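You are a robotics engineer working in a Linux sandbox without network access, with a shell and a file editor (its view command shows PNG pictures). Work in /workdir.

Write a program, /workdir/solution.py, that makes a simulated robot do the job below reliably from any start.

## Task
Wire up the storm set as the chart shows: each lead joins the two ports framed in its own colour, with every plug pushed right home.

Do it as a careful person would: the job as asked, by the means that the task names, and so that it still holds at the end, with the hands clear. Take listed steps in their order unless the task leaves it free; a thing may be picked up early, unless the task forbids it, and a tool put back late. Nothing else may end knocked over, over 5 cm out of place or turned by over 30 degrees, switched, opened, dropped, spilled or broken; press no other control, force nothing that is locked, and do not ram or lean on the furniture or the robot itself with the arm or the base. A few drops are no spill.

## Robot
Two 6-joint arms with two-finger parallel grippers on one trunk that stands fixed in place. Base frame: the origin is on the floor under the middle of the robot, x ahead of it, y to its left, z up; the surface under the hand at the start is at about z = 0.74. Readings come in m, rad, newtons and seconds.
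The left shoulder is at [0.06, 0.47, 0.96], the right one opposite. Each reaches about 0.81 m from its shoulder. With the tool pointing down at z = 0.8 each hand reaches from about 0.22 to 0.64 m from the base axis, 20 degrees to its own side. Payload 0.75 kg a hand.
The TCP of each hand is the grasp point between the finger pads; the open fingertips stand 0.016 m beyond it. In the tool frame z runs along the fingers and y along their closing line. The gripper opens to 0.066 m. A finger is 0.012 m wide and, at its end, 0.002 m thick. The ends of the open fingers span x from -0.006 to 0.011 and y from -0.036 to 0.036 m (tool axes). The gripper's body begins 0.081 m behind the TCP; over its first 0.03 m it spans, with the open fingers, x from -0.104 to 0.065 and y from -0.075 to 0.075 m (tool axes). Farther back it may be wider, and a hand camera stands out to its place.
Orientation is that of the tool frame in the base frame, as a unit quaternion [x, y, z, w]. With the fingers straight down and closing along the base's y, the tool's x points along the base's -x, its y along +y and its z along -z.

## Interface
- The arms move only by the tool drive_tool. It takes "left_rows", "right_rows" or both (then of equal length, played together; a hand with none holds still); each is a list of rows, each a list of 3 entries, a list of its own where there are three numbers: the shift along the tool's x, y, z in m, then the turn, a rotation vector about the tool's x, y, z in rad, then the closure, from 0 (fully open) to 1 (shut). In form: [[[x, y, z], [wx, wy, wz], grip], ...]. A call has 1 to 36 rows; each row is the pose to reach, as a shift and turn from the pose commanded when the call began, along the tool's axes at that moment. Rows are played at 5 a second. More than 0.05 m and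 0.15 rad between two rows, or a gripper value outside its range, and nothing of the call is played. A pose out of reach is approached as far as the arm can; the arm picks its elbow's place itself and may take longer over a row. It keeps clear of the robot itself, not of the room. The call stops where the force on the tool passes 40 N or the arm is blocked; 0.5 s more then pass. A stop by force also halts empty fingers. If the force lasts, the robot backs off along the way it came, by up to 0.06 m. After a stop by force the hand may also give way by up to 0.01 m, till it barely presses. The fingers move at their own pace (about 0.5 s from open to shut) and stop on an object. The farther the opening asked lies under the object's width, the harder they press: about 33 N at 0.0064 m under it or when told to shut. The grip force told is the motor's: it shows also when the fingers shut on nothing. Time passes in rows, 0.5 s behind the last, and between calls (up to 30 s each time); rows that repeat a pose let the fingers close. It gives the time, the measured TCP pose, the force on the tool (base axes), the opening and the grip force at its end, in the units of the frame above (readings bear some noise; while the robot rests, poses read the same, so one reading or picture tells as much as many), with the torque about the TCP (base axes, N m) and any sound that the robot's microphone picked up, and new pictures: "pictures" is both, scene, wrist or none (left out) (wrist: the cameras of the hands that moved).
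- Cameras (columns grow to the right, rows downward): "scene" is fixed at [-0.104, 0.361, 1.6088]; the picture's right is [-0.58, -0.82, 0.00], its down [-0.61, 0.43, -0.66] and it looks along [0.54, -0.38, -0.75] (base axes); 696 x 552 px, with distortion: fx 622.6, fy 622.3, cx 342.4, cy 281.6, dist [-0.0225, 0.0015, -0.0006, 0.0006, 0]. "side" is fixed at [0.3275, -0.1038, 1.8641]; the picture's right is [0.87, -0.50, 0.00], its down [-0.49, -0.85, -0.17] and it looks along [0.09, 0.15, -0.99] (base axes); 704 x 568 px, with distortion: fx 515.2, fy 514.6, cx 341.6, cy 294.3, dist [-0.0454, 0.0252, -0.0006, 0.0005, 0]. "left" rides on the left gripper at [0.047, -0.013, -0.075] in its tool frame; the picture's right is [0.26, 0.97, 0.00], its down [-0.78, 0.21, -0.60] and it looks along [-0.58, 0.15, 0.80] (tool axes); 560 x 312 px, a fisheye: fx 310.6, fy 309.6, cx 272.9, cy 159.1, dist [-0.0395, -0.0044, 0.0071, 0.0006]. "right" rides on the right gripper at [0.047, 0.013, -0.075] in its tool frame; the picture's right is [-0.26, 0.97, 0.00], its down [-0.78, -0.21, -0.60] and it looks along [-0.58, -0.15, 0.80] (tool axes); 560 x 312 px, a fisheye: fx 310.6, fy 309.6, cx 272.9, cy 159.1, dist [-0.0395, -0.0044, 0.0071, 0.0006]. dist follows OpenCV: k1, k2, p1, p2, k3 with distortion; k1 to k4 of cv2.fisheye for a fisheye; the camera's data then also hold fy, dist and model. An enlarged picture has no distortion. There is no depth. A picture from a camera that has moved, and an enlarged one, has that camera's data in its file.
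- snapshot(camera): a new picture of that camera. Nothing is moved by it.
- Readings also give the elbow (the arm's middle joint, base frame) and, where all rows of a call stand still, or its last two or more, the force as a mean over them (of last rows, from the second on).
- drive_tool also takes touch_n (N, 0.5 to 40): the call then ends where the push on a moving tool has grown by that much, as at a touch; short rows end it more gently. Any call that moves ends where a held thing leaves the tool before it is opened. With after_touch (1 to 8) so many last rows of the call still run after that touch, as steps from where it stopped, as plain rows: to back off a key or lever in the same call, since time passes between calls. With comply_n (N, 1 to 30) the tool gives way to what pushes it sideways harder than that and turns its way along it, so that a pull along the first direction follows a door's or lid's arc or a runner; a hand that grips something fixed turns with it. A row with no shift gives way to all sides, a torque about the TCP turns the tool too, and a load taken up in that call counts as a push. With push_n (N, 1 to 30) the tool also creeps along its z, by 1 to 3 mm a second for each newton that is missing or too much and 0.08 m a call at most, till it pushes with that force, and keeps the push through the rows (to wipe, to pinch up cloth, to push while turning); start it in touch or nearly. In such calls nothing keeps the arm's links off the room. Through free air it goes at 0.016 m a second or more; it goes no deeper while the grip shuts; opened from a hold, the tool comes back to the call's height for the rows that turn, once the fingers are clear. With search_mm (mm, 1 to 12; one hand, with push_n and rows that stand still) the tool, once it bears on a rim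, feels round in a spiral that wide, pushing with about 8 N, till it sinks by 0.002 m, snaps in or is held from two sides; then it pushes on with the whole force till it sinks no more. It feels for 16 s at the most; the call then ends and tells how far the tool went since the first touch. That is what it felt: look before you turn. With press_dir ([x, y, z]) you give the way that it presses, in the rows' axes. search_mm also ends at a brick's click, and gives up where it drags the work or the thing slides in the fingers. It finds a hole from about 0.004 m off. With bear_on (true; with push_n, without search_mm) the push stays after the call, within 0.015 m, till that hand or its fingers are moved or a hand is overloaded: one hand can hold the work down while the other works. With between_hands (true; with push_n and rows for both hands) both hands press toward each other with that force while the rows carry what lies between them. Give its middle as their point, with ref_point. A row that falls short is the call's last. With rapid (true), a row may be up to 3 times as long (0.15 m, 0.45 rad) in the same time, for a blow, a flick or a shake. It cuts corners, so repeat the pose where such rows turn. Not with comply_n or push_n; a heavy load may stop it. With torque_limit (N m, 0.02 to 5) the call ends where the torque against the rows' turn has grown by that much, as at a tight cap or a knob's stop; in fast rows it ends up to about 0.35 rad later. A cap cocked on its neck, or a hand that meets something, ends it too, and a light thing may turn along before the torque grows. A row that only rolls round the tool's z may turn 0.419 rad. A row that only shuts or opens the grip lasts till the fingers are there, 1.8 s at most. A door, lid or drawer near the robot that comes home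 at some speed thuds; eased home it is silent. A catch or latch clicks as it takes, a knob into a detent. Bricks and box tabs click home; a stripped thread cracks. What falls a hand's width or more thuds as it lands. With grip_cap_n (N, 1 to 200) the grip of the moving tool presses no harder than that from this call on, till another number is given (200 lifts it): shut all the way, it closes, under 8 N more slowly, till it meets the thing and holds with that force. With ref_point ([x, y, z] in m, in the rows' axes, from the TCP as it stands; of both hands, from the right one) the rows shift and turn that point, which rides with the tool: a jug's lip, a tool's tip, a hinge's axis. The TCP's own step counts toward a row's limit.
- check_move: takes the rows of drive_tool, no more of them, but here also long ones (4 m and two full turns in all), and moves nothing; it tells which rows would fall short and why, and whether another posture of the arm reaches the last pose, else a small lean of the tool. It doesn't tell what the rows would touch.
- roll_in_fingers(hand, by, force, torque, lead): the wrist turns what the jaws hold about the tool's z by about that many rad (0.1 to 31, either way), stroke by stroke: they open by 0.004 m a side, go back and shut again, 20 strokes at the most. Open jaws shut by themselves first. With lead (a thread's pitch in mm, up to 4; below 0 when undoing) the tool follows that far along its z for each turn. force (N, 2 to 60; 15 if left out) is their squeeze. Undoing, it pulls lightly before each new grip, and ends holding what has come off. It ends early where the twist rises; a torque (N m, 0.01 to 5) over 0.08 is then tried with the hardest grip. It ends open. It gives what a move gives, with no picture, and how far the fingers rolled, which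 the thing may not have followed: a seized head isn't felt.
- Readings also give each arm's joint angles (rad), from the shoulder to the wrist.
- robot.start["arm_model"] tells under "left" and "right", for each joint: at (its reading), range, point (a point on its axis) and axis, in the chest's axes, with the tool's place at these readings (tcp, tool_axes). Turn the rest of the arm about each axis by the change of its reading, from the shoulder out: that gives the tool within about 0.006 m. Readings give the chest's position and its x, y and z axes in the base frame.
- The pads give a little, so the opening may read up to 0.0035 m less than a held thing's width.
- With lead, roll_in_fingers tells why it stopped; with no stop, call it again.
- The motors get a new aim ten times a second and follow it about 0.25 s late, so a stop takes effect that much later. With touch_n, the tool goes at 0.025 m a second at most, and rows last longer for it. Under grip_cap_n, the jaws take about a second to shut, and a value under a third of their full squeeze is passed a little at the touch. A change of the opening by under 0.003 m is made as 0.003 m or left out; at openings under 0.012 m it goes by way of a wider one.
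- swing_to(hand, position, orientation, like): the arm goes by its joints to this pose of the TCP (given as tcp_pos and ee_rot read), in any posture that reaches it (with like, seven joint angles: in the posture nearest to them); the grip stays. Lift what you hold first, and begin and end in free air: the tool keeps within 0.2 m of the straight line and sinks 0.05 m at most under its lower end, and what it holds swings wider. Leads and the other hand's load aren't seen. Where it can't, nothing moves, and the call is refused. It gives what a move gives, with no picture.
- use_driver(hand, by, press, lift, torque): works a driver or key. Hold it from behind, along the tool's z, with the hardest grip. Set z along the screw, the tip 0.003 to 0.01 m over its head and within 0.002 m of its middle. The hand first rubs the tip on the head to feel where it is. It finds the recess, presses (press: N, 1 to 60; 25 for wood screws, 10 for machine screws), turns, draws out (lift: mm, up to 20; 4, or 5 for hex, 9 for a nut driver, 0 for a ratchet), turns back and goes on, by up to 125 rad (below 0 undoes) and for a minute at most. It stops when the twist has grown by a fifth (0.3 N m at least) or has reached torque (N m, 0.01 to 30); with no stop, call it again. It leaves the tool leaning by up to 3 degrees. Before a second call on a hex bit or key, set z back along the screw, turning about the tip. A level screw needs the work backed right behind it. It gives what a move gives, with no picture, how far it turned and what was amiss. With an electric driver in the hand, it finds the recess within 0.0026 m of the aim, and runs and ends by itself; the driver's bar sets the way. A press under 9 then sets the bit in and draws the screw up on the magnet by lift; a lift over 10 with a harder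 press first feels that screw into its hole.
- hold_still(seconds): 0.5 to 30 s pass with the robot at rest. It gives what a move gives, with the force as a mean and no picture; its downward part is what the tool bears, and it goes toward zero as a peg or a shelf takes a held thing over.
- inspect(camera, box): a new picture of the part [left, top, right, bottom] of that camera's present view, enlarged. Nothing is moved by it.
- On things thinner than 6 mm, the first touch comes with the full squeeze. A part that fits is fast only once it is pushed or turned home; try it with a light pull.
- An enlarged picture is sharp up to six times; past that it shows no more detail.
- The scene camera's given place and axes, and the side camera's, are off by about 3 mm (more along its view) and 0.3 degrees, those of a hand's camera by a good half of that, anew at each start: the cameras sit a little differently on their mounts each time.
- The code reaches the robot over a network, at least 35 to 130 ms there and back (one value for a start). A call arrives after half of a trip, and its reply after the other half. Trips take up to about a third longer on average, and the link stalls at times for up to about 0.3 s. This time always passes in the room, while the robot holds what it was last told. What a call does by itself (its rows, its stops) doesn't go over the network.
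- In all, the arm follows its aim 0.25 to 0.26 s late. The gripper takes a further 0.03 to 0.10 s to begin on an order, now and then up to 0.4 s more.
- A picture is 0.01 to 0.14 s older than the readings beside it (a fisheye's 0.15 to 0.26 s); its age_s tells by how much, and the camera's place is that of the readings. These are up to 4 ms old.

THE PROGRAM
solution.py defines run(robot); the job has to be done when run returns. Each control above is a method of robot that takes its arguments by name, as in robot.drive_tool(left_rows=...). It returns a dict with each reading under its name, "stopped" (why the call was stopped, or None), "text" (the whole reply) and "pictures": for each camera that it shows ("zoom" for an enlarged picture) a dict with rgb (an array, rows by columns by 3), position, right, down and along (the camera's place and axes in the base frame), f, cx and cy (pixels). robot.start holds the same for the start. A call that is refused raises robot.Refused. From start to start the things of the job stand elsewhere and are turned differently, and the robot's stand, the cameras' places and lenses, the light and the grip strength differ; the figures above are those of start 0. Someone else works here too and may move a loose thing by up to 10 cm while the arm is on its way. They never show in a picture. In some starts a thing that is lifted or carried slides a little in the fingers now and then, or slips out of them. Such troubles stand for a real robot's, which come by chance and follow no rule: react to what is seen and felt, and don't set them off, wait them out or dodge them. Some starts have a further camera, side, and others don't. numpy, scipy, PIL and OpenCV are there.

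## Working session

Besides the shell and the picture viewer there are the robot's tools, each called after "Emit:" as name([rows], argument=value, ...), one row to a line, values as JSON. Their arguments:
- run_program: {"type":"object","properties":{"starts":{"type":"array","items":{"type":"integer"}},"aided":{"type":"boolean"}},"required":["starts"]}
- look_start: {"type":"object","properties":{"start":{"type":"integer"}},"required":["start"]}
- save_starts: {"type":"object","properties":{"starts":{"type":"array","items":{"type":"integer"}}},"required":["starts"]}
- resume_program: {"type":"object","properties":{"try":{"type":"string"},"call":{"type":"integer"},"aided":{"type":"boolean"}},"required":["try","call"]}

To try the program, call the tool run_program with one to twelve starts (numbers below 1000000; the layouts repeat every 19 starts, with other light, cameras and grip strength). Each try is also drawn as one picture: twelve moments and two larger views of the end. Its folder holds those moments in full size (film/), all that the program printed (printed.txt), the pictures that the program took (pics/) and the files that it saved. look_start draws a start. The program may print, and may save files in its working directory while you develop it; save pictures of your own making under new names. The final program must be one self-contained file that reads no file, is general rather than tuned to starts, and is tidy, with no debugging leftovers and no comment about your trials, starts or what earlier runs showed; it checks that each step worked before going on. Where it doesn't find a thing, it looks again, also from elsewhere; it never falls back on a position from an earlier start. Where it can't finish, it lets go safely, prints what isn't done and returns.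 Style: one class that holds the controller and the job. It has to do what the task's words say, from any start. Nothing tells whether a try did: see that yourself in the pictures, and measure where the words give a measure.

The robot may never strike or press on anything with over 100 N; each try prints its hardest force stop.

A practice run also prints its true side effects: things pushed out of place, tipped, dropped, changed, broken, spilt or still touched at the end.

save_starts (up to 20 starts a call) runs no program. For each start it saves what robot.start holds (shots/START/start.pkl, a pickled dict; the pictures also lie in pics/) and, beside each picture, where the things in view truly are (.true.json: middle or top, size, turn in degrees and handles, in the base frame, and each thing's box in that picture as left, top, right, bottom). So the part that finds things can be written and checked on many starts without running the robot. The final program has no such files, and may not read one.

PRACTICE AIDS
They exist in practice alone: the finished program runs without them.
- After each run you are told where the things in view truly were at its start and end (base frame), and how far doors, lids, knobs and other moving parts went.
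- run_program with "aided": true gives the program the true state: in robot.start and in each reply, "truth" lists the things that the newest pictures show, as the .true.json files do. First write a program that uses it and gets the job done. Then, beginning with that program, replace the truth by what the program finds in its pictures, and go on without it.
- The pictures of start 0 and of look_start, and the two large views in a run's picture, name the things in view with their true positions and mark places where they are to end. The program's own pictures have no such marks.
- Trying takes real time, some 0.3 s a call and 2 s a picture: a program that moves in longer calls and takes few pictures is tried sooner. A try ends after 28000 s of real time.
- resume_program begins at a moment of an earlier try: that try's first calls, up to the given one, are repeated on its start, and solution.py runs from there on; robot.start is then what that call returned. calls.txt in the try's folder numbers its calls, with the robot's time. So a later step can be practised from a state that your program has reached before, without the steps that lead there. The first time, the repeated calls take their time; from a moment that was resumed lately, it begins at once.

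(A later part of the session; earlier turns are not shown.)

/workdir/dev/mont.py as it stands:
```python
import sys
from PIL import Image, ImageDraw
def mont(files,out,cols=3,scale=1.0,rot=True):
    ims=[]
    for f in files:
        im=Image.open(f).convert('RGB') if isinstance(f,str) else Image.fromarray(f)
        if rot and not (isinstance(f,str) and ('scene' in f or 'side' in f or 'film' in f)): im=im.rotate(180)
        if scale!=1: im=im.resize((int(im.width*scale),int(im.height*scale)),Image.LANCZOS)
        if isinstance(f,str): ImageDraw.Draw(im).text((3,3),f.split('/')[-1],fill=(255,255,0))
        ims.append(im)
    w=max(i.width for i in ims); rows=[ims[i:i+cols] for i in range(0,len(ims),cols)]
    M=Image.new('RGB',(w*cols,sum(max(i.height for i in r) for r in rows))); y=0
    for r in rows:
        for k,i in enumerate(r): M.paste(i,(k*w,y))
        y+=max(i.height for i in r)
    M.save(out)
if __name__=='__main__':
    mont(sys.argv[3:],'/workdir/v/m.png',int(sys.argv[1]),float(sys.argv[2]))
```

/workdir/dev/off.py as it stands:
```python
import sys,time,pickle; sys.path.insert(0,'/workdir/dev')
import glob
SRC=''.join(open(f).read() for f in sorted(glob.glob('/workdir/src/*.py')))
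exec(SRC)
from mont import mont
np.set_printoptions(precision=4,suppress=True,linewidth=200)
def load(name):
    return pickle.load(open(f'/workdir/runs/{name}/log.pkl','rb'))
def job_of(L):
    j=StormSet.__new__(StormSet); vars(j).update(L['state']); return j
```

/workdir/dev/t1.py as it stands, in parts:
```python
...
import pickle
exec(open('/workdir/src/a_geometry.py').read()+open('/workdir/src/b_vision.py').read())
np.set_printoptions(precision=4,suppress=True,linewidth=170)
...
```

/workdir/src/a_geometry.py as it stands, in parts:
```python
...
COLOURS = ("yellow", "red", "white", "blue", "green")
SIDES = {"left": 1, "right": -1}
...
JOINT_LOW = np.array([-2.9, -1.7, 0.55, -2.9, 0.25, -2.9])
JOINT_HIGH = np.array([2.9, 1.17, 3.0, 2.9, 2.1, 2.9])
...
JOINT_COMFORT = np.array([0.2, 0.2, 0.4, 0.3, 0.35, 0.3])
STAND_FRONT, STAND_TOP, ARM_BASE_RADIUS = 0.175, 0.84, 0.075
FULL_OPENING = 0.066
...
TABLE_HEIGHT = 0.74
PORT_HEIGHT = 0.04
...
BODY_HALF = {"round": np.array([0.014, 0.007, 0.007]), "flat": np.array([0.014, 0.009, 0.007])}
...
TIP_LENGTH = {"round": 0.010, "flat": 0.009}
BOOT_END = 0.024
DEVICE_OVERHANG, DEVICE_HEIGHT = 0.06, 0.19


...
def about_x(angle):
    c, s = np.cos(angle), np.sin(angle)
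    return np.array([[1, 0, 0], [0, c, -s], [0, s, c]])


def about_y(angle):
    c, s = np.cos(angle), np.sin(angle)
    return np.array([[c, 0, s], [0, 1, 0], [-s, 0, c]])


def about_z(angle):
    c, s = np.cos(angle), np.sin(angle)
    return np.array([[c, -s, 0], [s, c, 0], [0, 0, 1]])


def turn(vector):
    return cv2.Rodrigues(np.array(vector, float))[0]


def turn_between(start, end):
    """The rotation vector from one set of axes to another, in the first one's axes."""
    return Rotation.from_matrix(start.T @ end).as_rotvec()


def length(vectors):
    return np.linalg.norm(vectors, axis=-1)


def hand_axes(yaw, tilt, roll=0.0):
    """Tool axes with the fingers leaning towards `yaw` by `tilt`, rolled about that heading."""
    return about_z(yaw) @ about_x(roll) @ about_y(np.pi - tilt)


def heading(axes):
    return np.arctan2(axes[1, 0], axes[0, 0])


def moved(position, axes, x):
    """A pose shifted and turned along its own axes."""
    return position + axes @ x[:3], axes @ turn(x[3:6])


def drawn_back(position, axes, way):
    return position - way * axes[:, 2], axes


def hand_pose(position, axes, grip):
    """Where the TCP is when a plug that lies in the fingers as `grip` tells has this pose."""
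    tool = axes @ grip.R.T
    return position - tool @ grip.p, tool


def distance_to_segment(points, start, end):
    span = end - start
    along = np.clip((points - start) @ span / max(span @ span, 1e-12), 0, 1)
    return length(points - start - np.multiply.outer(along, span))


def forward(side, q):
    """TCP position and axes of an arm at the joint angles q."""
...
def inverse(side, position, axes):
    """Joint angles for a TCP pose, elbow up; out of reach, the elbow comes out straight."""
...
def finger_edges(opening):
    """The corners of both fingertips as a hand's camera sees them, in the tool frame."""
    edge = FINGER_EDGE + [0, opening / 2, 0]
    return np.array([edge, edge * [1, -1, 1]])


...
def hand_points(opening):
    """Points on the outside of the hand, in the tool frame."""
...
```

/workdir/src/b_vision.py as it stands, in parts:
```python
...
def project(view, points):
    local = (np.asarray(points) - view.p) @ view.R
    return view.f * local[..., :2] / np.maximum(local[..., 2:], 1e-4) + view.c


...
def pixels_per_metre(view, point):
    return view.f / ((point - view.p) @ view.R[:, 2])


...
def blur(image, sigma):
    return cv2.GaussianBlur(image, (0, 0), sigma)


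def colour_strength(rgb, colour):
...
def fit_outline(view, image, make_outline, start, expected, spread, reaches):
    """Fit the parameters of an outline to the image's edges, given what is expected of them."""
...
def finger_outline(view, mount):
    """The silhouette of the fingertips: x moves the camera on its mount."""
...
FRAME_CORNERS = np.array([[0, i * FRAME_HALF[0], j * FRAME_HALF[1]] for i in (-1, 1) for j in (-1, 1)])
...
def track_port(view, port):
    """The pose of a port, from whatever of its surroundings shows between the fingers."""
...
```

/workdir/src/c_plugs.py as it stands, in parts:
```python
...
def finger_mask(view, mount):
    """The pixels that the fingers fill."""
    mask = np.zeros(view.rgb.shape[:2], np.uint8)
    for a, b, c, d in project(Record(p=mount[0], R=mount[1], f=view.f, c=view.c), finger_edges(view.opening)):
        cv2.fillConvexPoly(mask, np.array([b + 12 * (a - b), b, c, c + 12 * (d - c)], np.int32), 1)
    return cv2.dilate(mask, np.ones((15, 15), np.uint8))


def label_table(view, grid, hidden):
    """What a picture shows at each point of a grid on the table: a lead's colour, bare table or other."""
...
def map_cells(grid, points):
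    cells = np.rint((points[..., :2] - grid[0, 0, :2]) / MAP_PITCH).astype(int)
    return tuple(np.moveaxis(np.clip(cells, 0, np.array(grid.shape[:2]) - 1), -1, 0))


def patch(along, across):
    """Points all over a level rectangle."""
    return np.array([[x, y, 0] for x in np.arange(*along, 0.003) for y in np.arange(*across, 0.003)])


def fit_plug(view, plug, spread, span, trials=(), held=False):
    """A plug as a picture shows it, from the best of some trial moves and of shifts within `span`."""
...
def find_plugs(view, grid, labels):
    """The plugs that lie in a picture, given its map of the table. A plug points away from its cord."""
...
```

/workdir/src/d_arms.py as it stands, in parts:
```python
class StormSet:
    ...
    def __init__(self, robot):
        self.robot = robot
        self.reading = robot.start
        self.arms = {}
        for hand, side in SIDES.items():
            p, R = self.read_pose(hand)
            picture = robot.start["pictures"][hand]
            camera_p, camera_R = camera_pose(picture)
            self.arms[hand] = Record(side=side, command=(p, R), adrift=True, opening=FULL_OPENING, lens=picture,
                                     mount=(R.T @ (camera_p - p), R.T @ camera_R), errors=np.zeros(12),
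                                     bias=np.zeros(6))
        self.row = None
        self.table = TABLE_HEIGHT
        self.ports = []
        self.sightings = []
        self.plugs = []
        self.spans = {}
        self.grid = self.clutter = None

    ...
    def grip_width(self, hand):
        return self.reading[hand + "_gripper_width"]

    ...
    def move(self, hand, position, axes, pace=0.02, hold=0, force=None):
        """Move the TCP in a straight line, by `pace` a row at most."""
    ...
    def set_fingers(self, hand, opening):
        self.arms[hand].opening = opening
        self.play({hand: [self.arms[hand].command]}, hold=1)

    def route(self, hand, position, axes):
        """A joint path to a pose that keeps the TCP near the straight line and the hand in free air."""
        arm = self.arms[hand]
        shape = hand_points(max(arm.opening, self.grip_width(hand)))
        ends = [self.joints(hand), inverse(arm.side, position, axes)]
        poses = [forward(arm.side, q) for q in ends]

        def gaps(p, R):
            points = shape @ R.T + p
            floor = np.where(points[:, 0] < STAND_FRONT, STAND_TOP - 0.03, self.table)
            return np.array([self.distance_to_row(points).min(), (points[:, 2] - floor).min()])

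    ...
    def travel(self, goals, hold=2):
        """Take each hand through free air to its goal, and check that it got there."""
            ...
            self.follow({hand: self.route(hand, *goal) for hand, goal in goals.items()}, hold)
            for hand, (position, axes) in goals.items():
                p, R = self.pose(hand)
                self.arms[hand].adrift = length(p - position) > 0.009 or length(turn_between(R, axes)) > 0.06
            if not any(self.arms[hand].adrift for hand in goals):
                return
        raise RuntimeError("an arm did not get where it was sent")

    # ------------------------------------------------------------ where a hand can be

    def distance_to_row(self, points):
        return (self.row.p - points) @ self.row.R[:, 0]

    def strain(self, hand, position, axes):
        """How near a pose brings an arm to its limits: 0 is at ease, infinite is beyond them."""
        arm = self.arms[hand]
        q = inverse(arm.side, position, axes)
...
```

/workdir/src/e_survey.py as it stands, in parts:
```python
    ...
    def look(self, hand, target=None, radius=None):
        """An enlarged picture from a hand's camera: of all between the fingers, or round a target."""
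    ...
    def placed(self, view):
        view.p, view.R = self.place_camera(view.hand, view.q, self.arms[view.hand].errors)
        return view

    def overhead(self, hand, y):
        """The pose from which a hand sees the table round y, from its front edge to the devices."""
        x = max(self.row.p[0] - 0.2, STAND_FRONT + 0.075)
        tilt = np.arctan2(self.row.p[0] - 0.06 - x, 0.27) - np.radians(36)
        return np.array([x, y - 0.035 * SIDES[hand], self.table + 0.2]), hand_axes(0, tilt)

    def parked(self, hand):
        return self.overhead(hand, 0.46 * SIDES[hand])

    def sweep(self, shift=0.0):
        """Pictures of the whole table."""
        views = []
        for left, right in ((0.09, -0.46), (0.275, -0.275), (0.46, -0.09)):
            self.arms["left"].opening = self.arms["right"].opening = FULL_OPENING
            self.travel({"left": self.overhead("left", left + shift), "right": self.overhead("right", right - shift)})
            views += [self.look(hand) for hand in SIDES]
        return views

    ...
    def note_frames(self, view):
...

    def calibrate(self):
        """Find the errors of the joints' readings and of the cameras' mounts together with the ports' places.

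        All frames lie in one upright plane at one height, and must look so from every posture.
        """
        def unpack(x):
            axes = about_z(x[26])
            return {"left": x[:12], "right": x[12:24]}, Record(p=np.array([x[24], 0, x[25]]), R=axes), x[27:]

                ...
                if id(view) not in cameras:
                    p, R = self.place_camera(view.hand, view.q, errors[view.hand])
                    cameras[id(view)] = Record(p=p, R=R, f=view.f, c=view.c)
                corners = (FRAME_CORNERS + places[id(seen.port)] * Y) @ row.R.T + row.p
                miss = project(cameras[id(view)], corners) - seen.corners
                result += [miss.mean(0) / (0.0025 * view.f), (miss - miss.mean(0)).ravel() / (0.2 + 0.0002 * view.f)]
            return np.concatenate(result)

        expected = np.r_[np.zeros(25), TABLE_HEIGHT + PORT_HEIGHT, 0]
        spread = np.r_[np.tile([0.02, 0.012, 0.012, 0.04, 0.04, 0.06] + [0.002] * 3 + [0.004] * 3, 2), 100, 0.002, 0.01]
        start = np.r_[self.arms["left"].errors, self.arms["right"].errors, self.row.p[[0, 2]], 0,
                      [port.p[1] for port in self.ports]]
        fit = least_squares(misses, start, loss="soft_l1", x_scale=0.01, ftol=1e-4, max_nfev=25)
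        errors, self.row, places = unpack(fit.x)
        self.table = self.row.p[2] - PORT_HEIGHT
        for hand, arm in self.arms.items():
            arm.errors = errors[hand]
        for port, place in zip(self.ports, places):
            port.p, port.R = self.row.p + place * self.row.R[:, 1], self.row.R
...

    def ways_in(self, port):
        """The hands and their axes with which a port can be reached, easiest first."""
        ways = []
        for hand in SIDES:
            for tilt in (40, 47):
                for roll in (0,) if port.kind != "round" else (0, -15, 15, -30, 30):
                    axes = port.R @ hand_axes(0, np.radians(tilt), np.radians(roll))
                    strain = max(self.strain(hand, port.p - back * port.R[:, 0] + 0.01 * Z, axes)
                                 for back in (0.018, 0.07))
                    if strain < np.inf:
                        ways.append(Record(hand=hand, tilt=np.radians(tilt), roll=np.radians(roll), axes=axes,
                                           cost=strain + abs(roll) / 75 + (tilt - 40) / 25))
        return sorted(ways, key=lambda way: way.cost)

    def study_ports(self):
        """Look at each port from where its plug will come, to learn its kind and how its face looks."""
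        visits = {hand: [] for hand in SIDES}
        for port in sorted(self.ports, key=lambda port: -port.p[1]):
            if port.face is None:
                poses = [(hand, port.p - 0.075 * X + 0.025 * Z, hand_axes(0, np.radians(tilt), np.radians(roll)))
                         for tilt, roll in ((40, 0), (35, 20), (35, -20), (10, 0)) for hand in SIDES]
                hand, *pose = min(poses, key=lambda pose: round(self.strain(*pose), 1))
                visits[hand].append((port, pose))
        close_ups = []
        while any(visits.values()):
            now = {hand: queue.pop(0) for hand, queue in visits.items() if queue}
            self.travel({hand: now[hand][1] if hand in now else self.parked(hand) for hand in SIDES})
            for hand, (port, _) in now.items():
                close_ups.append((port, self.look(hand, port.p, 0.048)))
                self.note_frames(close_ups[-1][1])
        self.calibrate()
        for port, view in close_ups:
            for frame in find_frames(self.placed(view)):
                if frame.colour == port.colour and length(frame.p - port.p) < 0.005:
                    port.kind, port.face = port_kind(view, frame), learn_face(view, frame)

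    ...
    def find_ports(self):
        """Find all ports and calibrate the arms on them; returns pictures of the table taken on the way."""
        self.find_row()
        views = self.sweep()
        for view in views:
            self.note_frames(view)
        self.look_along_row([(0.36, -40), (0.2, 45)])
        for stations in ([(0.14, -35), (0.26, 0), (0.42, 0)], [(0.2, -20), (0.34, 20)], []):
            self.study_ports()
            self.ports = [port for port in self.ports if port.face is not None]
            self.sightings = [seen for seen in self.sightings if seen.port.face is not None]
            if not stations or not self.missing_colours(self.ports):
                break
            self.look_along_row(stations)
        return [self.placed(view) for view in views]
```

```bash
cd /workdir; python3 - <<'EOF'
p='src/a_geometry.py'; s=open(p).read()
s=s.replace("""DEVICE_OVERHANG, DEVICE_HEIGHT = 0.06, 0.19
""","""DEVICE_OVERHANG, DEVICE_HEIGHT = 0.05, 0.19

# The way of working (m, rad).
PLUGGING_TILTS = np.radians([42, 48])
JAW_ROOM = 0.009
LOOK_BACK = 0.045
""")
open(p,'w').write(s)

p='src/d_arms.py'; s=open(p).read()
s=s.replace("errors=np.zeros(12),\n                                     bias=np.zeros(6))","errors=np.zeros(12),\n                                     mount_error=np.zeros(6), bias=np.zeros(6), load=None)")
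s=s.replace("self.grid = self.clutter = None","self.grid = self.labels = None")
s=s.replace("shape = hand_points(max(arm.opening, self.grip_width(hand)))","shape = hand_points(round(max(arm.opening, self.grip_width(hand)), 3))")
s=s[:s.index("    # ------------------------------------------------------------ where a hand can be")]+'''    def bring(self, hand, position, axes):
        """Travel with one hand while the other one gets out of its way."""
        goals = {other: self.parked(other) for other in SIDES
                 if length(self.pose(other)[0] - self.parked(other)[0]) > 0.05}
        self.travel({**goals, hand: (position, axes)})

    # ------------------------------------------------------------ where a hand can be

    def distance_to_row(self, points):
        return (self.row.p - points) @ self.row.R[:, 0]

    def distance_to_devices(self, points):
        places = [port.p[1] for port in self.ports]
        beside = np.maximum(points[..., 1] - max(places), min(places) - points[..., 1]) - DEVICE_OVERHANG
        return np.max([self.distance_to_row(points), beside, points[..., 2] - self.table - DEVICE_HEIGHT], axis=0)

    def clearance(self, position, axes, opening, but=None):
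        """The least room between a hand and the devices, the robot's stand, the table and other plugs."""
        shape = hand_points(round(opening, 3))
        points = shape @ axes.T + position
        gaps = [self.distance_to_devices(points), np.maximum(points[:, 0] - STAND_FRONT, points[:, 2] - STAND_TOP),
                points[shape[:, 2] < -0.045, 2] - self.table - 0.006]
        for plug in self.plugs + [self.seated(port) for port in self.ports if port.filled]:
            if length(plug.p - position) < 0.2 and (but is None or length(plug.p - but.p) > 0.012):
                ends = plug.p - 0.02 * plug.R[:, 0], plug.p + 0.014 * plug.R[:, 0]
                gaps.append(distance_to_segment(points, *ends) - BODY_HALF[plug.kind][1])
        return min(gap.min() for gap in gaps)

    def strain(self, hand, position, axes):
        """How near a pose brings an arm to its limits: 0 is at ease, infinite is beyond them."""
        arm = self.arms[hand]
        q = inverse(arm.side, position, axes)
        room = np.minimum(q - arm.errors[:6] - JOINT_LOW, JOINT_HIGH - q + arm.errors[:6])
        return np.inf if room.min() < 0 else np.sum(np.clip(1 - room / JOINT_COMFORT, 0, 1) ** 2)

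    def twist(self, hand, start, end):
        """How far the hand turns on its way between two poses, beyond the shortest turn."""
        path = np.linspace(inverse(SIDES[hand], *start), inverse(SIDES[hand], *end), 7)
        axes = [forward(SIDES[hand], q)[1] for q in path]
        return sum(length(turn_between(*pair)) for pair in zip(axes, axes[1:])) - length(turn_between(start[1], end[1]))
'''
open(p,'w').write(s)

p='src/e_survey.py'; s=open(p).read()
s=s.replace("((0.09, -0.46), (0.275, -0.275), (0.46, -0.09))","((0.07, -0.49), (0.21, -0.35), (0.35, -0.21), (0.49, -0.07))")
s=s.replace("""    def calibrate(self):""",'''    def calibrate_mounts(self, views):
        """Find how each camera sits on its hand from the fingers, which stay dark in all its pictures."""
        for hand, arm in self.arms.items():
            own = [view for view in views if view.hand == hand]
            brightest = np.max([colour_strength(view.rgb, "white") for view in own], axis=0)
            darkness = -blur(np.sqrt(np.minimum(brightest, np.median(brightest))), 0.8)
            fit = fit_outline(own[0], darkness, finger_outline(own[0], arm.mount), np.zeros(6), np.zeros(6),
                              [0.002] * 3 + [0.003] * 3, [20, 10, 4, 2])
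            if fit and fit.share > 0.7:
                arm.mount_error = fit.x

    def calibrate(self):''')
s=s.replace("""        expected = np.r_[np.zeros(25), TABLE_HEIGHT + PORT_HEIGHT, 0]
        spread = np.r_[np.tile([0.02, 0.012, 0.012, 0.04, 0.04, 0.06] + [0.002] * 3 + [0.004] * 3, 2), 100, 0.002, 0.01]
""","""        expected = np.r_[np.zeros(6), self.arms["left"].mount_error, np.zeros(6), self.arms["right"].mount_error,
                         0, TABLE_HEIGHT + PORT_HEIGHT, 0]
        spread = np.r_[np.tile([0.02, 0.012, 0.012, 0.04, 0.04, 0.06] + [0.0002] * 3 + [0.002] * 3, 2), 100, 0.002, 0.01]
""")
s=s.replace("""        views = self.sweep()
        for view in views:""","""        views = self.sweep()
        self.calibrate_mounts(views)
        for view in views:""")
old=s[s.index("    def ways_in("):s.index("    def study_ports(")]
s=s.replace(old,"")
s+='''
    # ------------------------------------------------------------ finding the plugs

    def start_map(self, views):
        x, y = np.meshgrid(np.arange(0.15, self.row.p[0] + 0.1, MAP_PITCH), np.arange(-0.7, 0.7, MAP_PITCH),
                           indexing="ij")
        self.grid = np.stack([x, y, 0 * x + self.table + BODY_HALF["round"][2]], -1)
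        self.labels = np.full(x.shape, UNSEEN)
        for view in views:
            self.map_table(view)

    def map_table(self, view):
        """Bring the map and the list of loose plugs up to date; returns the plugs that the picture shows."""
        arm = self.arms[view.hand]
        labels = label_table(view, self.grid, finger_mask(view, moved(*arm.mount, arm.errors[6:])))
        labels[self.distance_to_devices(self.grid) < 0] = OTHER
        self.labels = np.where(labels == UNSEEN, self.labels, labels)
        self.plugs = [plug for plug in self.plugs if labels[map_cells(self.grid, plug.p)] != BARE]
        shown = [plug for plug in find_plugs(view, self.grid, labels)
                 if all(distance_to_segment(self.seated(port).p, view.p, plug.p) > 0.012
                        for port in self.ports if port.filled and port.colour == plug.colour)]
        for plug in shown:
            self.note_plug(plug)
        return [plug for plug in self.plugs if any(plug is other for other in shown)]

    def note_plug(self, plug):
        """Enter a plug in the list, in place of what was known of it."""
        alike = [other for other in self.plugs if other.colour == plug.colour
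                 and (other.kind == plug.kind or length(other.p - plug.p) < 0.015)]
        nearest = min(alike, key=lambda other: length(other.p - plug.p), default=None)
        if nearest and (length(nearest.p - plug.p) < 0.03 or len(alike) >= len(self.open_ports(plug))):
            self.forget(nearest)
        if self.open_ports(plug):
            self.plugs.append(plug)
        ends = [other.p for other in self.plugs if other.colour == plug.colour]
        if len(ends) == 2:
            self.spans.setdefault(plug.colour, length(ends[0] - ends[1]))

    def forget(self, plug):
        self.plugs = [other for other in self.plugs if other is not plug]

    def open_ports(self, plug):
        return [port for port in self.ports if (port.colour, port.kind) == (plug.colour, plug.kind) and not port.filled]

    def look_down_on(self, place):
        hand = "left" if place[1] > 0 else "right"
        self.arms[hand].opening = FULL_OPENING
        self.bring(hand, *self.overhead(hand, place[1]))
        return self.map_table(self.look(hand))
'''
open(p,'w').write(s)
EOF
cat > src/f_planning.py <<'EOF'

    # ------------------------------------------------------------ planning

    def seated(self, port, depth=None, roll=0.0):
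        """A plug whose tip is `depth` inside a port: right home, unless told otherwise."""
        short = 0 if depth is None else TIP_LENGTH[port.kind] - depth
        return Record(colour=port.colour, kind=port.kind, R=port.R @ about_x(roll),
                      p=port.p - (BODY_HALF[port.kind][0] + short) * port.R[:, 0])

    def port_for(self, plug):
        """The port for a plug; two alike ends go to their ports without crossing."""
        ports = sorted(self.open_ports(plug), key=lambda port: port.p[1])
        twin = self.far_end(plug)
        return ports[-1] if (plug.p[1] > twin.p[1] if twin else plug.R[1, 0] > 0) else ports[0]

    def far_end(self, plug):
        ends = [self.seated(port) for port in self.ports if port.filled] + self.plugs
        return next((end for end in ends if end.colour == plug.colour and length(end.p - plug.p) > 0.015), None)

    def cord_length(self, colour):
        """A length that a lead's cord has at least, between the boots."""
        places = [port.p[1] for port in self.ports if port.colour == colour]
        return max(self.spans.get(colour, 0) - 2 * BOOT_END, np.ptp(places) + 0.02)

    def share_of(self, labels, plug, points):
        return np.isin(self.labels[map_cells(self.grid, plug.p + points @ plug.R.T)], labels).mean()

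    def cord_beside(self, plug):
        """Whether another lead's cord lies where the jaws would close on a plug."""
        width = BODY_HALF[plug.kind][1]
        others = [index for index, colour in enumerate(COLOURS) if colour != plug.colour]
        jaw = patch((-0.012, 0.012), (width, width + JAW_ROOM / 2 + 0.003))
        return max(self.share_of(others, plug, jaw * [1, side, 1]) for side in (-1, 1)) > 0.12

    def grasp(self, hand, plug, tilt, roll=0.0, backwards=False, lift=0.0):
        """A grasp across a plug's middle, with the fingertips as low as the table lets them."""
        half, level = BODY_HALF[plug.kind], about_z(heading(plug.R)) @ about_x(roll)
        axes = level @ hand_axes(np.pi * backwards, tilt)
        tips = finger_edges(2 * half[1])[:, 1:3].reshape(-1, 3) @ axes.T
        height = 0.0015 - 0.003 * abs(np.sin(roll)) + lift
        rise = (height - half[2] - tips[:, 2].min()) / level[2, 2]
        position = plug.p + level @ [0.001 - tips.mean(0) @ level[:, 0], 0, rise]
        return Record(hand=hand, tilt=tilt, roll=roll, backwards=backwards, lift=lift, pose=(position, axes),
                      opening=2 * half[1] + JAW_ROOM + 0.005 * abs(np.sin(roll)),
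                      grip=Record(p=axes.T @ (plug.p - position), R=axes.T @ level))

    def grasp_cost(self, plug, grasp):
        poses = [grasp.pose, drawn_back(*grasp.pose, LOOK_BACK)]
        strain = max(self.strain(grasp.hand, *pose) for pose in poses)
        if strain == np.inf:
            return np.inf
        room = min(self.clearance(*pose, grasp.opening, plug) for pose in poses)
        return strain + 3 * grasp.roll ** 2 + 2 * max(0, 1 - room / 0.01) ** 2 + (np.inf if room < -0.003 else 0)

    def way_in(self, hand, port, grip):
        """The cost of the easiest way to bring a gripped plug into a port, and the plug's roll on it."""
        ways = [(np.inf, 0.0)]
        for roll in np.radians([0, -15, 15, -30, 30] if port.kind == "round" else [0]):
            home, start = (self.seated(port, depth, roll) for depth in (None, -0.04))
            pose = hand_pose(home.p, home.R, grip)
            strain = max(self.strain(hand, *pose), self.strain(hand, *hand_pose(start.p + 0.02 * Z, start.R, grip)))
            room = self.clearance(*pose, 2 * BODY_HALF[port.kind][1] + JAW_ROOM, home)
            if room > 0.001:
                ways.append((strain + 0.7 * abs(roll) + max(0, 1 - room / 0.006), roll))
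        return min(ways)

    def direct_grasps(self, plug, port, lift=0.0, rolls=(0, -8, 8, -15, 15)):
        """The grasps with which a plug can go straight on into its port, best first."""
        grasps = []
        for hand, tilt, roll in product(SIDES, PLUGGING_TILTS, np.radians(rolls)):
            grasp = self.grasp(hand, plug, tilt, roll, lift=lift)
            grasp.cost = self.grasp_cost(plug, grasp) + 2 * (tilt - PLUGGING_TILTS[0])
            if grasp.cost < np.inf:
                cost, roll = self.way_in(hand, port, grasp.grip)
                home = self.seated(port, roll=roll)
                grasp.cost += cost + 0.3 * self.twist(hand, grasp.pose, hand_pose(home.p, home.R, grasp.grip))
                grasps.append(grasp)
        return sorted((grasp for grasp in grasps if grasp.cost < 2.2), key=lambda grasp: grasp.cost)

    def fetching_grasps(self, plug, lift):
        """All grasps with which a plug can be taken from where it lies, best first."""
        grasps = []
        for hand, tilt, roll, backwards in product(SIDES, np.radians([0, -15, 15, 30]), np.radians(range(-36, 37, 6)),
                                                   (False, True)):
            grasp = self.grasp(hand, plug, tilt, roll, backwards, lift * (abs(roll) < 0.25))
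            grasp.cost = self.grasp_cost(plug, grasp) + 0.3 * abs(tilt) + 0.1 * backwards
            grasps.append(grasp)
        return sorted((grasp for grasp in grasps if grasp.cost < np.inf), key=lambda grasp: grasp.cost)

    def free_spot(self, hand, plug, grip, port):
        """Where to lay a plug down: on bare table, within its cord's reach, and well placed to be plugged in."""
        anchor, own = self.far_end(plug), [BARE, COLOURS.index(plug.colour)]
        under, around = patch((-0.02, 0.026), (-0.015, 0.016)), patch((-0.036, 0.04), (-0.03, 0.031))

        def stretch(end):
            boots = [other.p - BOOT_END * other.R[:, 0] for other in (end, anchor or end)]
            return max(0, length(boots[0] - boots[1]) + 0.012 - self.cord_length(plug.colour))

        spots = []
        for back, aside, yaw in product(np.arange(0.105, 0.23, 0.012), np.arange(-0.12, 0.121, 0.02),
                                        np.radians(range(-75, 76, 15))):
            spot = Record(colour=plug.colour, kind=plug.kind, R=about_z(heading(plug.R) + yaw),
                          p=np.array([self.row.p[0] - back, plug.p[1] + aside, self.grid[0, 0, 2]]))
            if anchor and anchor.p[2] > self.table + PORT_HEIGHT / 2 and stretch(spot) > stretch(plug):
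                continue
            spot.cost = (4 * length(spot.p - plug.p) + 0.5 * abs(yaw) + 10 * stretch(spot)
                         + 12 * (1 - self.share_of(own, spot, under)) + 6 * self.share_of([OTHER], spot, around)
                         + 2 * (1 - self.share_of(own, spot, around)))
            spots.append(spot)
        best = Record(cost=np.inf)
        for spot in sorted(spots, key=lambda spot: spot.cost):
            if spot.cost > best.cost:
                break
            pose = hand_pose(spot.p, spot.R, grip)
            spot.cost += self.grasp_cost(plug, Record(hand=hand, pose=pose, roll=0, opening=0.03))
            if spot.cost < best.cost:
                spot.cost += min([grasp.cost for grasp in self.direct_grasps(spot, port, rolls=[0])] + [4])
                spot.cost += 0.3 * self.twist(hand, hand_pose(plug.p, plug.R, grip), pose)
                best = min(best, spot, key=lambda spot: spot.cost)
        return best if best.cost < np.inf else None
EOF
cat > src/g_handling.py <<'EOF'

    # ------------------------------------------------------------ handling a plug

    def take(self, plug, grasp):
        """Look at a plug from close by, grip it and check the width between the fingers."""
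        hand, arm = grasp.hand, self.arms[grasp.hand]
        arm.opening = grasp.opening
        self.bring(hand, *drawn_back(*grasp.pose, LOOK_BACK))
        seen = fit_plug(self.look(hand, plug.p, 0.035), plug, [0.006, 0.006, 0.003, 0.06, 0.08, 0.15], 0.006,
                        np.outer([-0.15, 0.15], np.eye(6)[5]))
        if seen is None or abs(seen.p[2] - plug.p[2]) > 0.009:
            raise RuntimeError(f"the {plug.colour} plug is not where it was seen")
        grasp = self.grasp(hand, seen, grasp.tilt, grasp.roll, grasp.backwards, grasp.lift)
        if self.clearance(*grasp.pose, grasp.opening, plug) < -0.006 or self.strain(hand, *grasp.pose) == np.inf:
            raise RuntimeError(f"the {plug.colour} plug has moved out of reach")
        self.move(hand, *drawn_back(*grasp.pose, LOOK_BACK / 2), pace=0.012)
        self.move(hand, *grasp.pose, pace=0.008, hold=1)
        self.set_fingers(hand, 0)
        arm.load = Record(colour=plug.colour, kind=plug.kind, grip=grasp.grip)
        self.check_load(hand)

    def check_load(self, hand):
        load = self.arms[hand].load
        if self.grip_width(hand) < 0.009:
            self.arms[hand].load = None
            raise RuntimeError(f"the {load.colour} plug is not between the fingers")

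    def held_plug(self, hand):
        load, (p, R) = self.arms[hand].load, self.pose(hand)
        return Record(colour=load.colour, kind=load.kind, p=p + R @ load.grip.p, R=R @ load.grip.R)

    def measure_grip(self, hand, view):
        """See how the plug lies between the fingers; tells whether it could be seen."""
        self.check_load(hand)
        load, (p, R) = self.arms[hand].load, self.pose(hand)
        squared = R @ about_y(np.arctan2(-load.grip.R[2, 0], load.grip.R[0, 0]))
        squared = squared @ about_x(np.pi * (load.grip.R[1, 1] < 0))
        expected = Record(colour=load.colour, kind=load.kind, p=p + R @ (load.grip.p * [1, 0, 1]), R=squared)
        trials = [[along, 0, 0, 0, pitch, 0] for along in (-0.005, 0, 0.005) for pitch in np.arange(-0.45, 0.46, 0.15)]
        seen = fit_plug(view, expected, [0.005, 0.0005, 0.005, 0.02, 0.3, 0.012], 0.004, trials, held=True)
        if seen:
            load.grip = Record(p=R.T @ (seen.p - p), R=R.T @ seen.R)
        return seen is not None

    def let_go(self, hand):
        """Take all force off the plug, open the fingers a little and draw back from it."""
        arm = self.arms[hand]
        pose = self.pose(hand)
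        self.move(hand, *pose, force=np.zeros(3))
        self.set_fingers(hand, min(self.grip_width(hand) + JAW_ROOM, FULL_OPENING))
        arm.load = None
        self.move(hand, *drawn_back(*pose, LOOK_BACK), pace=0.012, hold=2)

    def lay_down(self, hand, spot):
        grip = self.arms[hand].load.grip
        position, axes = hand_pose(spot.p, spot.R, grip)
        self.bring(hand, position + 0.03 * Z, axes)
        self.check_load(hand)
        self.move(hand, position + 0.0015 * Z, axes, pace=0.01, hold=1)
        self.let_go(hand)
        self.note_plug(spot)

    # ------------------------------------------------------------ plugging in

    def tip_in(self, hand, port):
        """Where the held plug's tip is, along the port's axes."""
        plug = self.held_plug(hand)
        return (plug.p + (BODY_HALF[plug.kind][0] + TIP_LENGTH[plug.kind]) * plug.R[:, 0] - port.p) @ port.R

    def steer(self, hand, port, depth, roll, aside=np.zeros(3), **how):
        aim = self.seated(port, depth, roll)
        self.move(hand, *hand_pose(aim.p + port.R @ aside, aim.R, self.arms[hand].load.grip), **how)
        self.check_load(hand)

    def sight(self, hand, port):
        """Measure the held plug and its port in one picture; returns the port as seen from here."""
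        view = self.look(hand, (self.held_plug(hand).p + port.p) / 2, 0.045)
        pose = track_port(view, port)
        if not self.measure_grip(hand, view) or pose is None:
            raise RuntimeError(f"the {port.colour} plug and its port can't be made out")
        return Record(**{**vars(port), "p": pose[0], "R": pose[1]})

    def push_home(self, hand, port, roll, aside):
        """Push harder and harder until the plug snaps in; gives up early where the tip is not in the hole."""
        for force in np.arange(0, 18, 2.5):
            depth = self.tip_in(hand, port)[0]
            self.steer(hand, port, max(depth, 0.001) + 0.003, roll, aside, hold=1, force=force * port.R[:, 0])
            push = -port.R[:, 0] @ self.reading[hand + "_contact_force"]
            if "snap" in str(self.reading.get("heard")):
                return True
            if push > 30 or (force > 0 and self.tip_in(hand, port)[0] < 0.0015):
                break
        return False

    def plug_in(self, hand, port):
        """Steer the held plug into a port; tells whether it went in, or else still holds it clear of the port."""
        load = self.arms[hand].load
        _, roll = self.way_in(hand, port, load.grip)
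        start = self.seated(port, -0.04, roll)
        self.bring(hand, *hand_pose(start.p + 0.02 * Z, start.R, load.grip))
        self.check_load(hand)
        self.steer(hand, port, -0.018, roll, pace=0.01, hold=2)
        seen = self.sight(hand, port)
        for aside in 0.001 * np.array([[0, 0, 0], [0, 0, 0], [0, 0, 1], [0, 0, -1], [0, 1, 0], [0, -1, 0]]):
            if self.way_in(hand, port, load.grip)[0] == np.inf:
                break
            self.steer(hand, seen, -0.008, roll, aside, pace=0.006, hold=2)
            seen = self.sight(hand, seen)
            for depth in (-0.005, -0.002, 0.001):
                self.steer(hand, seen, depth, roll, aside, pace=0.004)
            if self.push_home(hand, seen, roll, aside) or self.tip_in(hand, seen)[0] > 0.006:
                self.let_go(hand)
                return True
            self.steer(hand, seen, -0.018, roll, aside, pace=0.006, hold=2)
            seen = self.sight(hand, seen)
        self.steer(hand, seen, -0.04, roll, 0.02 * Z)
        return False

    def shortfall(self, hand, port):
        """How far the plug in a port is from home, as seen from behind it; None if no plug shows there."""
        view = self.look(hand, port.p - 0.007 * port.R[:, 0], 0.045)
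        pose = track_port(view, port) or (port.p, port.R)
        home = self.seated(Record(**{**vars(port), "p": pose[0], "R": pose[1]}))
        trials = [[-short, 0, 0, roll, 0, 0] for short in (0, 0.003, 0.006) for roll in (-0.5, -0.25, 0, 0.25, 0.5)]
        seen = fit_plug(view, home, [0.005, 0.0003, 0.0003, 0.4, 0.02, 0.02], 0.001, trials)
        return seen and (home.p - seen.p) @ home.R[:, 0]
EOF
cat > src/h_job.py <<'EOF'

    # ------------------------------------------------------------ the job

    def next_plug(self):
        """The plug nearest to the devices goes first, before others in their ports can hem it in."""
        return min(self.plugs, key=lambda plug: self.distance_to_devices(plug.p) + 0.04 * self.port_for(plug).failures
                   + 0.03 * self.cord_beside(plug))

    def drag_far_end(self, far_end, plug):
        """Reckon where a loose far end has been drawn to by its cord."""
        if far_end and any(far_end is other for other in self.plugs):
            way = (plug.p - far_end.p) * [1, 1, 0]
            far_end.p = far_end.p + way * max(0, 1 - (self.cord_length(plug.colour) + 2 * BOOT_END) / length(way))

    def handle(self, plug):
        """Plug a plug in if it can be taken rightly for that, or else fetch it to where it can."""
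        port, far_end = self.port_for(plug), self.far_end(plug)
        lift = 0.004 * self.cord_beside(plug)
        hems_in = any(other is not plug and self.distance_to_row(other.p) < 0.09 and abs(other.p[1] - port.p[1]) < 0.09
                      for other in self.plugs)
        direct = [] if hems_in or lift else self.direct_grasps(plug, port)
        grasps = direct or self.fetching_grasps(plug, lift)
        port.failures += 1
        if not grasps:
            raise RuntimeError(f"the {plug.colour} plug can't be taken where it lies")
        hand = grasps[0].hand
        self.take(plug, grasps[0])
        self.move(hand, *drawn_back(*self.pose(hand), LOOK_BACK), pace=0.012, hold=2)
        seen = self.measure_grip(hand, self.look(hand, self.held_plug(hand).p, 0.03))
        grip = self.arms[hand].load.grip
        true_width = abs(self.grip_width(hand) + 0.0013 - 2 * BODY_HALF[plug.kind][1]) < 0.0012
        if direct and seen and true_width and self.way_in(hand, port, grip)[0] < np.inf and self.plug_in(hand, port):
            self.forget(plug)
            port.filled, port.short = True, self.shortfall(hand, port)
            self.drag_far_end(far_end, self.seated(port))
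            return
        spot = self.free_spot(hand, plug, self.arms[hand].load.grip, port)
        if spot is None:
            raise RuntimeError(f"there is no room to lay the {plug.colour} plug down")
        self.forget(plug)
        self.lay_down(hand, spot)
        self.drag_far_end(far_end, spot)
        port.failures -= not direct

    def step(self):
        """Look at the plug that is due, and handle it if it is still where it was."""
        if len(self.plugs) < sum(not port.filled for port in self.ports) and self.sweeps_left > 0 or not self.plugs:
            self.sweeps_left -= 1
            for view in self.sweep(0.035 * (self.sweeps_left % 3 - 1)):
                self.map_table(view)
        if self.plugs:
            due = self.next_plug()
            shown = self.look_down_on(due.p)
            if not any(plug.colour == due.colour and length(plug.p - due.p) < 0.1 for plug in shown):
                self.forget(due)
            elif any(self.next_plug() is plug for plug in shown):
                self.handle(self.next_plug())

    def recover(self):
        """After a setback, lay down whatever is held and get the hands clear."""
        for hand, arm in self.arms.items():
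            p, R = self.pose(hand)
            if arm.load and self.grip_width(hand) > 0.009:
                plug = self.held_plug(hand)
                back = max(0, 0.08 - self.distance_to_devices(plug.p))
                self.move(hand, p - back * X, R, pace=0.01)
                self.move(hand, p - back * X + (self.grid[0, 0, 2] + 0.002 - plug.p[2]) * Z, R, pace=0.01, hold=1)
            if p[2] < self.table + 0.06 or arm.load:
                self.let_go(hand)

    def wire_up(self):
        self.start_map(self.find_ports())
        self.sweeps_left = 6
        for _ in range(50):
            if all(port.filled for port in self.ports) or (self.sweeps_left <= 0 and not self.plugs):
                break
            try:
                self.step()
            except (RuntimeError, self.robot.Refused) as setback:
                print("Setback:", setback)
                self.recover()
        self.travel({hand: self.parked(hand) for hand in SIDES})
EOF
cat > dev/t9.py <<'EOF'
exec(open('/workdir/dev/off.py').read())
import os
runs=[os.path.basename(d) for d in sorted(glob.glob('/workdir/runs/01[01]_start*'))]
for r in runs[4:]+runs[:4]:
    L=load(r); j=job_of(L); vs=[v for v in L['views'] if v.tag=='sweep']
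    if len(j.ports)<10:
        j.ports=[]; j.sightings=[]
        for v in L['views']: j.note_frames(j.placed(v))
        j.ports.sort(key=lambda p:-p.p[1])
        for p,k in zip(j.ports,'rrrrfffrrr'): p.kind='round' if k=='r' else 'flat'
    for a in j.arms.values(): a.mount_error=np.zeros(6)
    j.calibrate_mounts(vs); j.calibrate()
    e=length(np.array([(project(j.placed(k.view),FRAME_CORNERS@k.port.R.T+k.port.p)-k.corners).mean(0)/pixels_per_metre(k.view,k.port.p)*1e3 for k in j.sightings]))
    j.start_map([j.placed(v) for v in vs]); print(r,'row',j.row.p,'res %.2f %.2f'%(e.mean(),e.max()),len(j.plugs),[((a.errors[6:9]-a.mount_error[:3])*1e3).round(1) for a in j.arms.values()])
    for plug in sorted(j.plugs,key=lambda p:j.distance_to_devices(p.p)):
        t=time.time(); port=j.port_for(plug); cb=j.cord_beside(plug); d=j.direct_grasps(plug,port); s='   %s %s d%3.0f y%4.0f yaw%4.0f port%4.0f %s'%(plug.colour[0],plug.kind[0],j.distance_to_devices(plug.p)*1e3,plug.p[1]*1e3,np.degrees(heading(plug.R)),port.p[1]*1e3,'CORD' if cb else '    ')
        G=lambda g:'%s t%.0f r%.0f b%d c%.2f'%(g.hand[0],np.degrees(g.tilt),np.degrees(g.roll),g.backwards,g.cost)
        if d and not cb: s+=' direct '+G(d[0])
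        else:
            f=j.fetching_grasps(plug,0.004*cb)
            if not f: s+=' NONE'
            else:
                sp=j.free_spot(f[0].hand,plug,f[0].grip,port); s+='     fetch '+G(f[0])
                if sp: d=j.direct_grasps(sp,port); s+=' -> d%.0f dy%.0f yaw%.0f c%.2f then %s'%(j.distance_to_row(sp.p)*1e3,(sp.p[1]-plug.p[1])*1e3,np.degrees(heading(sp.R)),sp.cost,G(d[0]) if d else 'NONE')
                else: s+=' NOSPOT'
        if len(sys.argv)>1 and r.endswith(tuple('t'+a for a in sys.argv[1:])) or 'NO' in s: print(s,'%.1fs'%(time.time()-t))
EOF
python3 dev/t9.py 1 5 8
```

```text
011_start1 row [0.4746 0.     0.7819] res 0.40 1.51 10 [array([-0.1,  0.8,  0.3]), array([0.1, 0.1, 0.3])]
   b r d 27 y-352 yaw -44 port-262      direct r t48 r0 b0 c0.21 0.0s
   w f d 41 y -64 yaw  91 port  49          fetch r t0 r-24 b0 c0.63 -> d202 dy-60 yaw106 c1.67 then r t42 r0 b0 c0.85 1.2s
   y r d 41 y 345 yaw  86 port 369          fetch l t-15 r-24 b1 c0.91 -> d102 dy-20 yaw86 c0.48 then l t42 r0 b0 c0.22 0.4s
   w r d 43 y-415 yaw -92 port-157          fetch r t30 r6 b1 c0.29 -> d144 dy20 yaw-92 c0.84 then r t42 r-8 b0 c0.06 0.5s
   y r d 56 y  47 yaw -93 port 256          fetch l t0 r18 b0 c0.30 -> d104 dy20 yaw-93 c0.61 then l t42 r0 b0 c0.40 0.8s
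   g r d 93 y-498 yaw -78 port-372      direct r t42 r0 b0 c0.21 0.0s
   b f d116 y  -8 yaw 100 port  -1      direct r t42 r0 b0 c0.13 0.0s
   r r d153 y 307 yaw  80 port 202      direct l t42 r8 b0 c0.15 0.0s
   g f d162 y-104 yaw 108 port -52      direct r t42 r0 b0 c0.19 0.0s
   r r d202 y  11 yaw -99 port 109      direct l t42 r-8 b0 c0.21 0.0s
011_start10 row [0.4708 0.     0.7839] res 0.37 1.01 10 [array([-0. ,  1.3,  0. ]), array([0. , 0. , 0.1])]
011_start11 row [0.4715 0.     0.7813] res 0.39 1.62 10 [array([-0. ,  0.3,  0.2]), array([0.1, 0.1, 0.2])]
011_start12 row [0.4699 0.     0.7804] res 0.37 0.88 10 [array([0. , 0.7, 0.3]), array([-0. ,  0.2,  0.2])]
011_start13 row [0.4739 0.     0.7839] res 0.39 0.78 10 [array([0. , 0.5, 0.2]), array([-0. ,  0.4,  0.1])]
011_start14 row [0.5218 0.     0.7846] res 0.34 1.20 9 [array([-0.1,  0.8,  0.6]), array([0. , 0.2, 0.1])]
011_start17 row [0.5197 0.     0.7821] res 0.45 1.01 10 [array([-0.1,  1.3,  1. ]), array([0. , 0.1, 0.2])]
011_start3 row [0.4739 0.     0.7815] res 0.32 0.92 10 [array([-0. ,  0.4,  0.1]), array([-0. ,  0.1,  0.2])]
011_start4 row [0.4715 0.     0.7818] res 0.31 0.94 9 [array([0. , 0.5, 0.2]), array([0.1, 0. , 0.2])]
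011_start6 row [0.5248 0.     0.7825] res 0.38 1.72 8 [array([-0.1,  0.8,  0.1]), array([ 0.1, -0. ,  0.1])]
011_start8 row [0.5357 0.     0.7844] res 0.53 1.88 10 [array([0.1, 0.3, 0.1]), array([-0.1,  0.2,  0.1])]
   y r d 35 y 261 yaw  72 port 316      direct l t48 r-15 b0 c2.09 0.0s
   w f d 42 y -53 yaw  88 port  -4          fetch r t0 r-24 b0 c0.58 -> d105 dy-20 yaw88 c0.58 then r t42 r0 b0 c0.26 0.4s
   w r d 46 y-397 yaw -73 port-207      direct r t42 r15 b0 c0.48 0.0s
   b r d 61 y-502 yaw -86 port-312      direct r t42 r15 b0 c0.85 0.0s
   r r d 61 y 368 yaw  74 port 149      direct l t42 r-8 b0 c0.07 0.0s
   b f d 67 y-128 yaw  91 port -52      direct r t42 r-15 b0 c0.38 0.0s
   y r d123 y -21 yaw-108 port 203      direct l t42 r0 b0 c0.25 0.0s
   r r d148 y  84 yaw-107 port  56      direct l t42 r0 b0 c0.14 0.0s
   g r d151 y-477 yaw -87 port-422      direct r t42 r0 b0 c0.33 0.0s
   g f d166 y -70 yaw  92 port-102      direct r t42 r0 b0 c0.14 0.0s
011_start9 row [0.5194 0.     0.7808] res 0.37 1.13 10 [array([-0.1,  0.3,  0.4]), array([0.1, 0.1, 0.2])]
010_start0 row [0.527  0.     0.7819] res 0.33 0.92 10 [array([-0. ,  0.6,  0.2]), array([0. , 0.1, 0.2])]
010_start2 row [0.5223 0.     0.7822] res 0.41 1.25 10 [array([-0. ,  0.2,  1.1]), array([0.1, 0.3, 0.1])]
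010_start5 row [0.427  0.     0.7843] res 0.52 1.44 10 [array([0.1, 0.9, 0.1]), array([-0.3,  0.4,  0.2])]
   w f d 54 y-160 yaw  86 port -57          fetch r t0 r-18 b0 c0.41 -> d103 dy-20 yaw86 c0.54 then r t42 r0 b0 c0.30 0.4s
   w r d 79 y-509 yaw -95 port-261          fetch r t-15 r6 b0 c0.25 -> d99 dy60 yaw-95 c0.89 then r t42 r0 b0 c0.49 0.6s
   y r d 96 y 311 yaw  88 port 263      direct l t42 r0 b0 c0.25 0.0s
   y r d 96 y  13 yaw -91 port 150      direct l t42 r0 b0 c0.25 0.0s
   b f d140 y-129 yaw  88 port-106      direct r t42 r8 b0 c0.33 0.0s
   b r d149 y-493 yaw -92 port-365      direct r t42 r-8 b0 c0.36 0.0s
   r r d171 y -30 yaw -90 port   3      direct l t42 r-8 b0 c0.31 0.0s
   r r d176 y 266 yaw  91 port  96      direct l t42 r15 b0 c0.21 0.0s
   g r d193 y-450 yaw -89 port-474          fetch r t0 r-18 b1 c0.40 -> d101 dy120 yaw-74 c1.53 then r t42 r-8 b0 c0.52 1.0s
   g f d207 y -44 yaw  91 port-156          fetch r t0 r12 b0 c0.72 -> d128 dy-20 yaw91 c0.69 then r t42 r8 b0 c0.28 0.5s
010_start7 row [0.4734 0.     0.7819] res 0.39 1.33 9 [array([-0.3,  0.2,  1.6]), array([0.2, 0.5, 0.3])]
```

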